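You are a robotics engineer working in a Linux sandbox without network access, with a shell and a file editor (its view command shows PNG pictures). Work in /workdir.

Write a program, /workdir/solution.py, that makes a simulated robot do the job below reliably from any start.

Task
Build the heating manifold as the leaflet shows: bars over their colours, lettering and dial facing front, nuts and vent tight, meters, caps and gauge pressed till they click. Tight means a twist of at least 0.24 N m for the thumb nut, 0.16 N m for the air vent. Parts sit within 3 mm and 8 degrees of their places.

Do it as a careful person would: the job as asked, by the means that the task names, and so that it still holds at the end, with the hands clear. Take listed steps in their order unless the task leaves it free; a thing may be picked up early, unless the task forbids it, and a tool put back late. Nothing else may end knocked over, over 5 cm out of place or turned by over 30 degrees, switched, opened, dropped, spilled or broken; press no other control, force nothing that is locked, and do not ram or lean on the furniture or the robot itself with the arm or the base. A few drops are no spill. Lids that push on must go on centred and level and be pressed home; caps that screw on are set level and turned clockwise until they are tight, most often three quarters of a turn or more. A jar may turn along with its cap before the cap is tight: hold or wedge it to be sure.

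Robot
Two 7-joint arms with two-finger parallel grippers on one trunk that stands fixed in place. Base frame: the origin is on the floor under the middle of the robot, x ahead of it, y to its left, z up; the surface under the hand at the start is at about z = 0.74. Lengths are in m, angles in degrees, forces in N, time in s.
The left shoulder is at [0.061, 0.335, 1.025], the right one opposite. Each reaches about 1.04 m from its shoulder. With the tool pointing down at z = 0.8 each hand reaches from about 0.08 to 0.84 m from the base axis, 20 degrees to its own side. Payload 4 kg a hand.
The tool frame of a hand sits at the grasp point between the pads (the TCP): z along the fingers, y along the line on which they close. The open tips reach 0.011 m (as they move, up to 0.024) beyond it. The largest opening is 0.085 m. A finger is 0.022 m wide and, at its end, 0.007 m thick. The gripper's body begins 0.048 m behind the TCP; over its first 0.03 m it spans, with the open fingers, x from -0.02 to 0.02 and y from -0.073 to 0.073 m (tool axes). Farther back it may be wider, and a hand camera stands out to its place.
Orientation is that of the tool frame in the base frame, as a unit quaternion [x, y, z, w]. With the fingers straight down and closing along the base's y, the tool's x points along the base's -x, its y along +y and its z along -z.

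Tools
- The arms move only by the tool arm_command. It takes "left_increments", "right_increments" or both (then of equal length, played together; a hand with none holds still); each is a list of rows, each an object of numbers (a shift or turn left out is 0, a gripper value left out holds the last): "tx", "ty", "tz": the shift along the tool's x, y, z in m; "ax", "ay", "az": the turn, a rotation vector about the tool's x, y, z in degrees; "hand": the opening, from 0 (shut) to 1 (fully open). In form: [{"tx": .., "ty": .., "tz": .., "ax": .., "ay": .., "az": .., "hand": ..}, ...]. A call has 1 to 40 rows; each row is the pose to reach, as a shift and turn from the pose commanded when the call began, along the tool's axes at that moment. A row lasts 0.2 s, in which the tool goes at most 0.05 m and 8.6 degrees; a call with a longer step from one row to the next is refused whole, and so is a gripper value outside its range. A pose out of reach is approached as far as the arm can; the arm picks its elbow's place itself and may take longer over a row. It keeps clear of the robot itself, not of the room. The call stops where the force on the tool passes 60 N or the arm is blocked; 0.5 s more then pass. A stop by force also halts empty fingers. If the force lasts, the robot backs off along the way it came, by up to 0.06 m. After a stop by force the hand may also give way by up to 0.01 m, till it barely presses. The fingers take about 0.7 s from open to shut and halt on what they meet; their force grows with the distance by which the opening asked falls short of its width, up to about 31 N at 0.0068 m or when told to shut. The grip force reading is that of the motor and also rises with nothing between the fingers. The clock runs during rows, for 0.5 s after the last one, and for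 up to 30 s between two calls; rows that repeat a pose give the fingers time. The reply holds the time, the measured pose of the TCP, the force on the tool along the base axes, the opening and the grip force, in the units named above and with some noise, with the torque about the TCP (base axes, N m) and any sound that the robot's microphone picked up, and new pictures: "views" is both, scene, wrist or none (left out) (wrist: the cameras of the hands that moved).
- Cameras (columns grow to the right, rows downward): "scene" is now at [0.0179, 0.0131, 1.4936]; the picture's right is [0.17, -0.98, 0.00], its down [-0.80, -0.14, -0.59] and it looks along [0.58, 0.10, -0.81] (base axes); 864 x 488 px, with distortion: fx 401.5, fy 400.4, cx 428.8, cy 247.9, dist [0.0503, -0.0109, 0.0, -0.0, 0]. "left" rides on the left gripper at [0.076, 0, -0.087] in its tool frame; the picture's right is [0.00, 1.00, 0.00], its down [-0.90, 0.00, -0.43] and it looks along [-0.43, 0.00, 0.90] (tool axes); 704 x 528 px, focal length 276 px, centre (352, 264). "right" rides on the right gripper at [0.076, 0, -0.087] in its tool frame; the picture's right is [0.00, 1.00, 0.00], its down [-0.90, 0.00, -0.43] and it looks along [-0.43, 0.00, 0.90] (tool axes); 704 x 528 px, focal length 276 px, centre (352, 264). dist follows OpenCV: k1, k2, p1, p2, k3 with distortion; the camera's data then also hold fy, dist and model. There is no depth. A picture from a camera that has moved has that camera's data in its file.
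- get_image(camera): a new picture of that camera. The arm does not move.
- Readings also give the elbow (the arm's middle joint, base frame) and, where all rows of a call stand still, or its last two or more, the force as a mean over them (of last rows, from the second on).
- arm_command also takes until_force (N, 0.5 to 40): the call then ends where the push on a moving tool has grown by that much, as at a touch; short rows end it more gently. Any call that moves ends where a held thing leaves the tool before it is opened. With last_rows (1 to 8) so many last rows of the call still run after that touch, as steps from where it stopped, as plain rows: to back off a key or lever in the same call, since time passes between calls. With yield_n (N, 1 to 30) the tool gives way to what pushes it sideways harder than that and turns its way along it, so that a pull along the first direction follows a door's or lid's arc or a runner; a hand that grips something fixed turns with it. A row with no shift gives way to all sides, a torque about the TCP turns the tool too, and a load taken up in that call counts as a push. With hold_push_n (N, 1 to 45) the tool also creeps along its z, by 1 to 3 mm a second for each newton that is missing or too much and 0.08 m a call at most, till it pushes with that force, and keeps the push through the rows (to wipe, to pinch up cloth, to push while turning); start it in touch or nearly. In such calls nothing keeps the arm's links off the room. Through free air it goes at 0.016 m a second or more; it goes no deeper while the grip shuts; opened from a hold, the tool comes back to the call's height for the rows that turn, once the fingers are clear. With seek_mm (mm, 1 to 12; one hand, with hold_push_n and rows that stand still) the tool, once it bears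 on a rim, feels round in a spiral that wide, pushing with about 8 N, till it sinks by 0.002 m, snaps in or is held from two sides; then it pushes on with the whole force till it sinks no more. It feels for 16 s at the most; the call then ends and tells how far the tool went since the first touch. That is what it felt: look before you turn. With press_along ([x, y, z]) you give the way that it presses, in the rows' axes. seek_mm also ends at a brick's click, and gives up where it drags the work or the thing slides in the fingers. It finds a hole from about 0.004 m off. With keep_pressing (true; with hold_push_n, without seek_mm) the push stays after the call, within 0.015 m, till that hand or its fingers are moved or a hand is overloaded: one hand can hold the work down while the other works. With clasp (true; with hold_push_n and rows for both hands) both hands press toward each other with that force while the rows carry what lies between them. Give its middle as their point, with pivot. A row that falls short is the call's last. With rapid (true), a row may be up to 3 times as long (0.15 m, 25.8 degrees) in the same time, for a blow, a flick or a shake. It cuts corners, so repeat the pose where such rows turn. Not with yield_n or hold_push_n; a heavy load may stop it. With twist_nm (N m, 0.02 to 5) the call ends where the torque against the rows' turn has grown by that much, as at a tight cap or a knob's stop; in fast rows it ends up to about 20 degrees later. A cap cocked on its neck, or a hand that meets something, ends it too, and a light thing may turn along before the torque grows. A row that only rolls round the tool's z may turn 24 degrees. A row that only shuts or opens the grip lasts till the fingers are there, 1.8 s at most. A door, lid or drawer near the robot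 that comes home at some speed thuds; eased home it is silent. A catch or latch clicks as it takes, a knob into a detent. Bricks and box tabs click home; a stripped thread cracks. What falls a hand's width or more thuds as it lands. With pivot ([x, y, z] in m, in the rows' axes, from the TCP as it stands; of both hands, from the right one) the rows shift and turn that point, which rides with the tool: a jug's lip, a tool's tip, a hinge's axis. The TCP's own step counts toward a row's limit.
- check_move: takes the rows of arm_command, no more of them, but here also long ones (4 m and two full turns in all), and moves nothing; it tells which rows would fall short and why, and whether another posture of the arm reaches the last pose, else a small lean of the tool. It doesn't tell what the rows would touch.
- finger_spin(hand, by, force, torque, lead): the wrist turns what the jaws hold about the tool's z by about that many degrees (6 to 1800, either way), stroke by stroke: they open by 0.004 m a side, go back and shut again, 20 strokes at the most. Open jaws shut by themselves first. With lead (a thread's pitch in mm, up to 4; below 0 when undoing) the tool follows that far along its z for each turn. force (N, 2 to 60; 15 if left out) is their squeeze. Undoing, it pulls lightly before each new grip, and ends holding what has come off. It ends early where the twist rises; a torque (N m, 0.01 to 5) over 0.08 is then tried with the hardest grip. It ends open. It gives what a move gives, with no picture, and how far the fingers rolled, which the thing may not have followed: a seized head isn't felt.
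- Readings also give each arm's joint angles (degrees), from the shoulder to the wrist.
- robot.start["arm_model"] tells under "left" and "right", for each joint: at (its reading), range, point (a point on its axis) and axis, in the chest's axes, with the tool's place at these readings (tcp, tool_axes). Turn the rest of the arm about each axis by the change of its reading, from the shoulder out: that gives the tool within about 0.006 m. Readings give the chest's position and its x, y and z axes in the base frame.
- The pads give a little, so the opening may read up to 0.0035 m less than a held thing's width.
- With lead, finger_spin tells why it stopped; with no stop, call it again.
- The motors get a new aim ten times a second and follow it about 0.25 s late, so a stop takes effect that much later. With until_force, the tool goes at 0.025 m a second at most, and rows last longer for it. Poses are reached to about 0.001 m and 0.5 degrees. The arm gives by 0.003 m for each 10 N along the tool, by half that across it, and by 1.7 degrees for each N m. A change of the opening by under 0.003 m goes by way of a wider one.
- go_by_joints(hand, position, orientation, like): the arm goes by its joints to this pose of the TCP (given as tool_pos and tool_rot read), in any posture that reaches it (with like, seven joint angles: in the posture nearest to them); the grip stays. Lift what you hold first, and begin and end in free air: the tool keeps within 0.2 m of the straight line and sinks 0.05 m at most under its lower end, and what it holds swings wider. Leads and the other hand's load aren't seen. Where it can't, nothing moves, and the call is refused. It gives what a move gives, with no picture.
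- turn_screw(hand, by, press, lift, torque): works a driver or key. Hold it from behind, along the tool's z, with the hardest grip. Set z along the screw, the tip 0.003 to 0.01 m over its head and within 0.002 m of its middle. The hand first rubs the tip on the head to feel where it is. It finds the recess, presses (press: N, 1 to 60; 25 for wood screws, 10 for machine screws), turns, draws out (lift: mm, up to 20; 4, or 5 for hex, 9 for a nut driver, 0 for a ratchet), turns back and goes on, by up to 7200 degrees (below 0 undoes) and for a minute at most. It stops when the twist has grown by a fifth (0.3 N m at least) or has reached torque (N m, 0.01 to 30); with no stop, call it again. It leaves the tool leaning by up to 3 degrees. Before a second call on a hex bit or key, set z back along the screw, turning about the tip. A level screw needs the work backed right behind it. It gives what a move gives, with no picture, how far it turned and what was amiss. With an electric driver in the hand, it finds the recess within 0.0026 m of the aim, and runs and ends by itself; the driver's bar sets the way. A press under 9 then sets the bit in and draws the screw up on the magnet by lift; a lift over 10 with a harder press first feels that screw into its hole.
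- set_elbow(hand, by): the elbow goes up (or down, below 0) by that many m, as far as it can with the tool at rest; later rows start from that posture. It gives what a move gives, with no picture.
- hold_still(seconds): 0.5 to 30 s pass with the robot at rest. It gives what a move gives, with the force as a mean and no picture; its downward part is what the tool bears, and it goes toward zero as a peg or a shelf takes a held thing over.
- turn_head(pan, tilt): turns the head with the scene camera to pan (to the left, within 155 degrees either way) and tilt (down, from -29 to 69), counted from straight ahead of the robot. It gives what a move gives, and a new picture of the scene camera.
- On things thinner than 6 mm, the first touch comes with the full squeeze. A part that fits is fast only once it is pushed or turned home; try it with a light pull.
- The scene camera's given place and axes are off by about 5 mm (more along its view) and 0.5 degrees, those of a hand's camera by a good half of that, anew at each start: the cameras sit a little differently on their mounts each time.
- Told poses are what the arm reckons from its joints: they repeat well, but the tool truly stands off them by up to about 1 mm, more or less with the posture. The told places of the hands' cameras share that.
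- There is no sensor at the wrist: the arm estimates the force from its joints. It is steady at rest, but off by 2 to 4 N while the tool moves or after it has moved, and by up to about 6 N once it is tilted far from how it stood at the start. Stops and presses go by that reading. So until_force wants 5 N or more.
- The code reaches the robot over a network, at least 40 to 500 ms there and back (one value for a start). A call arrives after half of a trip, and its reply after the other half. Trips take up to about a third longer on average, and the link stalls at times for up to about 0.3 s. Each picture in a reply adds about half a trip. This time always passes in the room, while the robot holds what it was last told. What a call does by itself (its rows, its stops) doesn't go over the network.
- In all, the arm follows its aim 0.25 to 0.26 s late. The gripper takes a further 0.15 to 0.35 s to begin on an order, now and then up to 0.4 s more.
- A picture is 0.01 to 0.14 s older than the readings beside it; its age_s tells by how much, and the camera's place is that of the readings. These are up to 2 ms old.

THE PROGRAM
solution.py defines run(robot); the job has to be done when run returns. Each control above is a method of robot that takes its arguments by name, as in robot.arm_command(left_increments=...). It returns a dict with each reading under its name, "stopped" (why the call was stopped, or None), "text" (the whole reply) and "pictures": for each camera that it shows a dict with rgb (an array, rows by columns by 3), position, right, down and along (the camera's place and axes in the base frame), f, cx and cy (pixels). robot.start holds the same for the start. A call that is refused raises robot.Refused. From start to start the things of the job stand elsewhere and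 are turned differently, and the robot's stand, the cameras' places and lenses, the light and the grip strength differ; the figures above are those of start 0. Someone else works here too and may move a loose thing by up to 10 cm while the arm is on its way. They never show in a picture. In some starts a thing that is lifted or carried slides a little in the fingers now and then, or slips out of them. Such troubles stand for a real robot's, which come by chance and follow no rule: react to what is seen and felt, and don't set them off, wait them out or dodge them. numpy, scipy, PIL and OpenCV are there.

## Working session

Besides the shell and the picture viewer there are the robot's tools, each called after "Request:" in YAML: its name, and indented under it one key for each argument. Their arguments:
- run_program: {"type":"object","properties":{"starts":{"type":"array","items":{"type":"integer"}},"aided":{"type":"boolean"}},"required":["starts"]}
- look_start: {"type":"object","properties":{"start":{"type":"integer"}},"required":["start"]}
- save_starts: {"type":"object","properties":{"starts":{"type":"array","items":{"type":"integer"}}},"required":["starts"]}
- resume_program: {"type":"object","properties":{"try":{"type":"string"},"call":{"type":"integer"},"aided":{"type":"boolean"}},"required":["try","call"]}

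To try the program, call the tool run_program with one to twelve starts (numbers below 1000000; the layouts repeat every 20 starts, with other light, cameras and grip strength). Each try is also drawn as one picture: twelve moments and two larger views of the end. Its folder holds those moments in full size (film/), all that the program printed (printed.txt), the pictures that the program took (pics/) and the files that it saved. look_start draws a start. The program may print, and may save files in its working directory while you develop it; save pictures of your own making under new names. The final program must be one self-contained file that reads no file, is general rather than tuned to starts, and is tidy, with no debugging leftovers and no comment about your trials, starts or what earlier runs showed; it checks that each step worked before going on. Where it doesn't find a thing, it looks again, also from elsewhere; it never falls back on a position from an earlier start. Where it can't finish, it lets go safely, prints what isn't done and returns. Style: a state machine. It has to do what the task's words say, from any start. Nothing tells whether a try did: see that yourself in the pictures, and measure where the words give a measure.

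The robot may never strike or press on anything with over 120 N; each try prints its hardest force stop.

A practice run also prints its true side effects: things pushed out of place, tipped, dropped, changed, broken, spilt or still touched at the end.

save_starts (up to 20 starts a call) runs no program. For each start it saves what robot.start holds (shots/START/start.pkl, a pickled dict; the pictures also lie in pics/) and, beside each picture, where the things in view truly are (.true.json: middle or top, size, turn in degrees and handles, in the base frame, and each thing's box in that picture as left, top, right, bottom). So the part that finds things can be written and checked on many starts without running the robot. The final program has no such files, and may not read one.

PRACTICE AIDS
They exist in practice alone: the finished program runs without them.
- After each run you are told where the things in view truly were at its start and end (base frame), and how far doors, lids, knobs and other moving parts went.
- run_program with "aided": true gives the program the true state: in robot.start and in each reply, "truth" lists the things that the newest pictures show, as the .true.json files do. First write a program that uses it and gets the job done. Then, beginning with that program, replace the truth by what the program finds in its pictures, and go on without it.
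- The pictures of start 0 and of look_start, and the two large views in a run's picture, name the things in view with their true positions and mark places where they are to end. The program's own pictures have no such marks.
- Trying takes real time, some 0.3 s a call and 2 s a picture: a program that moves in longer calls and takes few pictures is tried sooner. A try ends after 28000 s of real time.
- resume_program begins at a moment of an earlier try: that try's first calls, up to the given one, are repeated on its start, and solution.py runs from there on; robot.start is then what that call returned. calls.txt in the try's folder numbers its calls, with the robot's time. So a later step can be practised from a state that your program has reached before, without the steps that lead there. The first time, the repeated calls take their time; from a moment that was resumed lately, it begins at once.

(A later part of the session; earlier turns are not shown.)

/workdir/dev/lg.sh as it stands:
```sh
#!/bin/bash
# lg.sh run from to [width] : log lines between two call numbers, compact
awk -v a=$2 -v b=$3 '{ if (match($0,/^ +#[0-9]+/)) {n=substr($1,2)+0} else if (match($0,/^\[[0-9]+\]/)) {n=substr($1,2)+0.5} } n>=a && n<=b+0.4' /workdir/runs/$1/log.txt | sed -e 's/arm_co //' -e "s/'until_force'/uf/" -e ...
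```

```bash
cd /workdir; cp -r src src_v4; sed -i "s/ -e 's\/ ey\[-0-9\]\*\/\/'//" dev/lg.sh; bash dev/lg.sh 027_start403 33 134 210 | grep -v "^fit\|^match" | sed -e 's/F\[.*\] g[0-9]* T[-0-9.]*//' | head -150
```

```text
#33 t76 set_el l n0 {'by': 0.3} -> [408.5,131.3,924.8] w85.2  j3,7 -10,127 ey279   
#34 t79 l n9 -> [417.4,142.3,923.4] w85.2  j3,7 7,69 ey243   
#35 t81 l n9 -> [427,152.9,920.7] w85.2  j3,7 19,19 ey208   
#36 t84 l n9 -> [436,163.4,919.1] w85.2  j3,7 32,-23 ey201   
#37 t85 set_el l n0 {'by': 0.3} -> [436,163,919.4] w85.2  j3,7 23,-27 ey224   
#38 t87 l n4 pic -> [439.6,167.9,919.1] w85.2  j3,7 27,-43 ey231   
lacking [] missing [] leaflet [786.2,6.9] datum [np.float64(1.2),np.float64(0.1)] cpu 12.2
bracket [409.1,131.6,740,-165.1,0]
rack [699.1,-325.2,740,-84.9,0]
red bar [729.6,401.1,768,-86.8,0]
blue bar [658.2,397.3,768,-86.9,0]
stand [729.6,401.1,740,-86.8,0]
stand [658.2,397.3,740,-86.9,0]
meter [723,-232.7,745,-54.9,0]
meter [728.3,-292.5,745,-54.9,0]
meter [733.6,-352.2,745,-54.9,0]
gauge [739,-412,745,-84.9,0]
air vent [675.2,-417.7,745,-84.9,0]
cap [578,-189.5,740,-0,0]
cap [565.3,-247.3,740,0,0]
cap [568.2,-311.3,740,-0,0]
collar [658.5,-513.2,740,0,0]
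insert [566.6,-434,740,-0.2,0]
collar [389.9,-434.8,740,-0,0]
thumb nut [464.6,290.4,740,0,0]
collar [422,-117.3,740,0,0]
insert [621.8,-91.9,740,3.3,0]
thumb nut [580.9,332,740,-0,0]
strap [650.7,26.6,740,131.5,0]
insert [498.4,-84.5,740,11.2,0]
strap [438.5,391.8,740,47.8,0]
[38] choose red bar
plan red bar left red bar [729.6,401.1,768,-86.8,0] hand yaw 273 lean 0  cpu 0.0
[38] approach red bar
#39 t100 set_el l n0 {'by': 0.3} -> [439.4,167.9,918.8] w85.2  j3,7 9,-50 ey273   
#40 t103 l n13 pic -> [729.4,400.8,860.2] w85.2  j3,7 25,-78 ey327   
plan red bar left red bar [730.1,401.3,768,-87,0] hand yaw 273 lean 0  cpu 0.1
[40] grasp red bar
#41 t105 l n1 -> [729.1,401.3,860.1] w45.2  j3,7 25,-78 ey327   
#42 t106 l n2 -> [729.9,401.1,840.2] w45.2  j3,7 25,-78 ey325   
#43 t109 l n9 {uf: 12} -> [730.3,400.7,800.4] w45.2  j3,7 24,-77 ey322   
#44 t111 l n1 -> [730.2,400.9,800.9] w32.0  j3,7 24,-77 ey322   
#45 t113 l n4 -> [730.1,402.1,822.6] w32.0  j3,7 24,-78 ey324   
[45] carry red bar
#46 t116 l n16 -> [593.9,346.2,884.1] w0.0  j3,7 21,-60 ey289 @ 11 : the held thing left the tool  
>> red bar: stopped in row 11 : the held thing left the tool; the commanded pose is now the measured one
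[46] recover red bar
#47 t116 l n1 -> [594,348,884.1] w0.0  j3,7 21,-60 ey289   
#48 t118 l n2 -> [594.4,348.4,898.8] w0.0  j3,7 21,-61 ey290   
#49 t119 l n1 pic -> [594.4,348.4,898.6] w85.2  j3,7 21,-61 ey290   
[49] choose red bar
[49] search red bar
#50 t122 l n10 -> [594,348.6,901.3] w85.2  j3,7 6,-10 ey324   
#51 t124 l n2 pic -> [594.2,347.3,901.2] w85.2  j3,7 1,2 ey340   
#52 t127 l n10 -> [593.6,348.1,901.6] w85.2  j3,7 -26,66 ey447   
#53 t128 set_el l n0 {'by': 0.3} -> [593.6,347.9,900.7] w85.2  j3,7 -17,72 ey422   
#54 t130 l n6 pic -> [593.9,348,900.8] w85.2  j3,7 -25,102 ey451   
>> hunt 130 red bar s0.48  [722,404,783] 104
lacking ['red bar'] missing [] leaflet [786.2,6.9] datum [np.float64(1.2),np.float64(0.1)] cpu 4.3
[54] examine red bar
#55 t136 set_el l n0 {'by': 0.3} -> [594.2,347.2,901.5] w85.2  j3,7 -17,106 ey429   
#56 t138 l n5 pic -> [722.7,404.6,943.4] w85.2  j3,7 -14,103 ey436   
#57 t141 l n10 -> [721.9,403.8,944.1] w85.2  j3,7 -2,45 ey399   
#58 t143 l n6 pic -> [722.4,404.6,943.9] w85.2  j3,7 11,6 ey342   
#59 t146 l n10 -> [722.9,404.7,943.9] w85.2  j3,7 32,-59 ey269   
#60 t147 set_el l n0 {'by': 0.3} -> [722.7,404.7,943.5] w85.2  j3,7 27,-61 ey278   
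#61 t149 l n6 pic -> [722.2,404.1,943.5] w85.2  j3,7 33,-97 ey293   
>> hunt 30 red bar s0.74  [722,403,786] 104
lacking [] missing [] leaflet [786.2,6.9] datum [np.float64(1.2),np.float64(0.1)] cpu 5.1
red bar [710.4,402.3,788.9,89.5,104]
[61] choose red bar
plan red bar left red bar [710.4,402.3,788.9,89.5,104] hand yaw 273 lean -1 RELAY red bar[397.6,175.1,782,-165.1,0] cpu 0.0
[61] approach red bar
#62 t156 set_el l n0 {'by': 0.3} -> [722.2,404.1,944.2] w85.2  j3,7 19,-100 ey311   
#63 t157 l n5 pic -> [740.8,406.3,847.9] w85.2  j3,7 11,-86 ey363   
plan red bar left red bar [710.2,403.7,788.6,92.2,104] hand yaw 274 lean -0 RELAY red bar[397.6,175.1,782,-165.1,0] cpu 0.1
[63] grasp red bar
#64 t159 l n1 -> [740.9,406.2,848] w51.2  j3,7 11,-86 ey362   
#65 t160 l n2 -> [731.2,406.7,830.4] w51.2  j3,7 10,-85 ey366   
#66 t162 l n5 {uf: 12} -> [729.7,407.3,812.5] w51.2  j3,7 10,-85 ey366   
#67 t164 l n1 -> [729.7,408.3,812.2] w33.6  j3,7 10,-85 ey367   
#68 t166 l n4 -> [729.1,408,833.5] w32.0  j3,7 11,-85 ey366   
[68] set_down red bar
#69 t170 l n14 -> [473.1,256,851.4] w32.0  j3,7 -11,-44 ey342   
#70 t174 l n11 pic -> [396.6,192.7,895.6] w32.0  j3,7 -59,32 ey573 @ 11 : the arm was blocked (upper arm on something outside) {'the left upper arm leant on something,up to 42 N': '','
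>> red bar: stopped in row 11 : the arm was blocked (upper arm on something outside); the commanded pose is now the measured one
[70] recover red bar
#71 t175 l n1 -> [396.6,192.5,895.7] w32.0  j3,7 -59,32 ey573  {'hardest press of base,trunk or arm so far': '39 N','stops so far': 1} 
[71] set_down red bar
#72 t177 set_el l n0 {'by': 0.3} -> [396.5,192.4,895.6] w32.0  j3,7 -24,61 ey452  {'hardest press of base,trunk or arm so far': '39 N','stops so far': 1} 
#73 t181 l n13 -> [515.7,291.9,869.2] w32.0  j3,7 24,-39 ey258  {'hardest press of base,trunk or arm so far': '39 N','stops so far': 1} 
#74 t184 l n12 pic -> [731,409.1,856.6] w32.0  j3,7 32,-80 ey340  {'hardest press of base,trunk or arm so far': '39 N','stops so far': 1} 
#75 t186 l n4 -> [728.6,407.5,829.2] w32.0  j3,7 31,-81 ey342  {'hardest press of base,trunk or arm so far': '39 N','stops so far': 1} 
#76 t188 l n8 {uf: 8} -> [729.3,408.3,818.5] w32.0  j3,7 31,-81 ey345 @ 8 : TOUCH {'hardest press of base,trunk or arm so far': '39 N','stops so far': 1} 
#77 t190 l n1 -> [728.3,408.5,818.7] w50.8  j3,7 31,-81 ey344  {'hardest press of base,trunk or arm so far': '39 N','stops so far': 1} 
#78 t191 l n3 -> [731.3,408.6,834.7] w50.8  j3,7 31,-82 ey345  {'hardest press of base,trunk or arm so far': '39 N','stops so far': 1} 
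#79 t193 set_el l n0 {'by': 0.3} -> [731.2,408.8,834.8] w50.8  j3,7 30,-82 ey346  {'hardest press of base,trunk or arm so far': '39 N','stops so far': 1} 
#80 t194 l n3 -> [731.2,408.1,849.7] w50.8  j3,7 30,-81 ey344  {'hardest press of base,trunk or arm so far': '39 N','stops so far': 1} 
#81 t196 l n1 pic -> [731.3,408,849.9] w85.2  j3,7 30,-81 ey344  {'hardest press of base,trunk or arm so far': '39 N','stops so far': 1} 
[81] choose red bar
plan red bar left red bar [710.2,403.7,788.6,92.2,104] hand yaw 274 lean -0 RELAY red bar[397.6,175.1,782,-165.1,0] cpu 0.0
[81] approach red bar
#82 t198 set_el l n0 {'by': 0.3} -> [731.1,408,849.9] w85.2  j3,7 27,-82 ey347  {'hardest press of base,trunk or arm so far': '39 N','stops so far': 1} 
#83 t199 l n2 pic -> [740.4,408.3,849.4] w85.2  j3,7 27,-82 ey346  {'hardest press of base,trunk or arm so far': '39 N','stops so far': 1} 
#84 t200 set_el l n0 {'by': 0.3} -> [740.3,408.4,848.3] w85.2  j3,7 27,-82 ey346  {'hardest press of base,trunk or arm so far': '39 N','stops so far': 1} 
#85 t202 l n3 pic -> [740.7,407.8,898.1] w85.2  j3,7 27,-82 ey347  {'hardest press of base,trunk or arm so far': '39 N','stops so far': 1} 
>> red bar: the red bar is not where it was
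plan red bar left red bar [710.2,403.7,788.6,92.2,104] hand yaw 274 lean -0 RELAY red bar[397.6,175.1,782,-165.1,0] cpu 0.2
[85] choose red bar
[85] search red bar
#86 t203 set_el l n0 {'by': 0.3} -> [740.7,407.9,897.8] w85.2  j3,7 27,-82 ey348  {'hardest press of base,trunk or arm so far': '39 N','stops so far': 1} 
#87 t206 l n10 -> [718.2,404.7,901.1] w85.2  j3,7 18,-19 ey314  {'hardest press of base,trunk or arm so far': '39 N','stops so far': 1} 
#88 t207 l n4 pic -> [710.8,404.6,900.6] w85.2  j3,7 8,6 ey348  {'hardest press of base,trunk or arm so far': '39 N','stops so far': 1} 
#89 t211 l n10 -> [710.1,403.5,901.2] w85.2  j3,7 -14,69 ey442  {'hardest press of base,trunk or arm so far': '39 N','stops so far': 1} 
#90 t213 l n6 pic -> [710.1,402.9,901] w85.2  j3,7 -21,101 ey456  {'hardest press of base,trunk or arm so far': '39 N','stops so far': 1} 
>> hunt 130 red bar s0.62  [726,404,781] 98
lacking ['red bar'] missing [] leaflet [786.2,6.9] datum [np.float64(1.2),np.float64(0.1)] cpu 5.3
[90] examine red bar
#91 t219 l n2 pic -> [725.8,404.3,941.4] w85.2  j3,7 -21,101 ey443  {'hardest press of base,trunk or arm so far': '39 N','stops so far': 1} 
#92 t222 l n10 -> [725.6,404.4,942.1] w85.2  j3,7 -11,48 ey422  {'hardest press of base,trunk or arm so far': '39 N','stops so far': 1} 
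#93 t224 l n7 pic -> [725.5,404.2,941.2] w85.2  j3,7 5,2 ey356  {'hardest press of base,trunk or arm so far': '39 N','stops so far': 1} 
#94 t228 l n10 -> [725.2,403.3,941] w85.2  j3,7 27,-61 ey279  {'hardest press of base,trunk or arm so far': '39 N','stops so far': 1} 
#95 t229 set_el l n0 {'by': 0.3} -> [725.7,404,941.9] w85.2  j3,7 17,-65 ey301  {'hardest press of base,trunk or arm so far': '39 N','stops so far': 1} 
#96 t231 l n6 pic -> [725.2,404.7,940.8] w85.2  j3,7 23,-99 ey306  {'hardest press of base,trunk or arm so far': '39 N','stops so far': 1} 
>> hunt 30 red bar s0.75  [724,403,784] 104
lacking [] missing [] leaflet [786.2,6.9] datum [np.float64(1.2),np.float64(0.1)] cpu 6.3
red bar [713.2,401.9,786.9,89.4,103.7]
[96] choose red bar
plan red bar left red bar [713.2,401.9,786.9,89.4,103.7] hand yaw 274 lean -1 RELAY red bar[397.6,175.1,782,-165.1,0] cpu 0.0
[96] approach red bar
#97 t239 l n5 pic -> [743.5,405.8,847.3] w85.2  j3,7 15,-85 ey357  {'hardest press of base,trunk or arm so far': '39 N','stops so far': 1} 
plan red bar left red bar [713.7,403,789.5,85,103.7] hand yaw 274 lean -2 RELAY red bar[397.6,175.1,782,-165.1,0] cpu 0.1
[97] grasp red bar
#98 t240 l n1 -> [743.4,405.8,846.8] w51.2  j3,7 15,-85 ey357  {'hardest press of base,trunk or arm so far': '39 N','stops so far': 1} 
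#99 t242 l n2 -> [734.7,406,831] w51.2  j3,7 16,-86 ey354  {'hardest press of base,trunk or arm so far': '39 N','stops so far': 1} 
#100 t244 l n5 {uf: 12} -> [732.6,405.8,813.9] w51.2  j3,7 16,-85 ey353  {'hardest press of base,trunk or arm so far': '39 N','stops so far': 1} 
#101 t245 l n1 -> [732.7,406,813.8] w33.6  j3,7 16,-85 ey353  {'hardest press of base,trunk or arm so far': '39 N','stops so far': 1} 
#102 t246 l n4 -> [732.5,406.4,834] w32.4  j3,7 16,-86 ey355  {'hardest press of base,trunk or arm so far': '39 N','stops so far': 1} 
[102] set_down red bar
#103 t250 l n14 -> [472.4,253.9,851.4] w32.4  j3,7 -4,-41 ey324  {'hardest press of base,trunk or arm so far': '39 N','stops so far': 1} 
#104 t254 l n11 pic -> [396.1,193.3,894.7] w32.4  j3,7 -58,37 ey575 @ 11 : the arm was blocked (upper arm on something outside) {'the left upper arm leant on something,up to 66 N': '',
>> red bar: stopped in row 11 : the arm was blocked (upper arm on something outside); the commanded pose is now the measured one
[104] recover red bar
#105 t255 l n1 -> [396.1,193.1,894.9] w32.4  j3,7 -58,37 ey575  {'hardest press of base,trunk or arm so far': '45 N','stops so far': 2} 
[105] set_down red bar
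#106 t258 set_el l n0 {'by': 0.3} -> [396,193,895] w32.4  j3,7 -21,64 ey449  {'hardest press of base,trunk or arm so far': '45 N','stops so far': 2} 
#107 t261 l n13 -> [514.5,291.5,868.7] w32.0  j3,7 27,-38 ey247  {'hardest press of base,trunk or arm so far': '45 N','stops so far': 2} 
#108 t263 set_el l n0 {'by': 0.3} -> [515.2,291.6,868.3] w32.0  j3,7 16,-46 ey278  {'hardest press of base,trunk or arm so far': '45 N','stops so far': 2} 
#109 t266 l n12 pic -> [734.5,405.7,860.4] w32.0  j3,7 26,-84 ey340  {'hardest press of base,trunk or arm so far': '45 N','stops so far': 2} 
#110 t268 l n4 -> [733.1,405.9,833.8] w32.0  j3,7 26,-84 ey338  {'hardest press of base,trunk or arm so far': '45 N','stops so far': 2} 
```

```bash
cd /workdir; ls; ls src dev; wc -l src/*
```

```text
dev
pics
runs
shots
solution.py
src
src_v1
src_v2
src_v3
src_v4
start0
dev:
a.png
b.png
ba.py
c.png
cal0.pkl
cal1.pkl
cal_0.pkl
cal_1.pkl
cal_10.pkl
cal_12.pkl
cal_14.pkl
cal_16.pkl
cal_19.pkl
cal_2.pkl
cal_3.pkl
cal_4.pkl
cal_5.pkl
cal_7.pkl
crop.py
ds.pk
ds.py
ds2.pk
ds2.py
ev.sh
evs.sh
fl.sh
geo.py
h1.py
h_drop.py
h_mix.py
klib.py
lg.sh
lib.py
m0.png
m1.png
m2.png
m3.png
m4.png
meas.py
mk.py
mlib.py
mont.py
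pv.py
slides.py
sub.py
sv.py
t1.py
t10.py
t11.py
t12.py
t13.py
t14.py
t15.py
t16.py
t17.py
t18.py
t19.py
t2.py
t20.py
t21.py
t22.py
t23.py
t24.py
t25.py
t26.py
t27.py
t28.py
t29.py
t3.py
t32.py
t35.py
t36.py
t37.py
t39.py
t4.py
t41.py
t5.py
t6.py
t7.py
t8.py
t9.py
tab.py
tail.py
tl.sh
vis0.py
why.py

src:
a_geom.py
b_parts.py
c_vision.py
d_bench.py
e_arm.py
f_plan.py
g_machine.py
   184 src/a_geom.py
   256 src/b_parts.py
   305 src/c_vision.py
   265 src/d_bench.py
   195 src/e_arm.py
   220 src/f_plan.py
   582 src/g_machine.py
  2007 total
```

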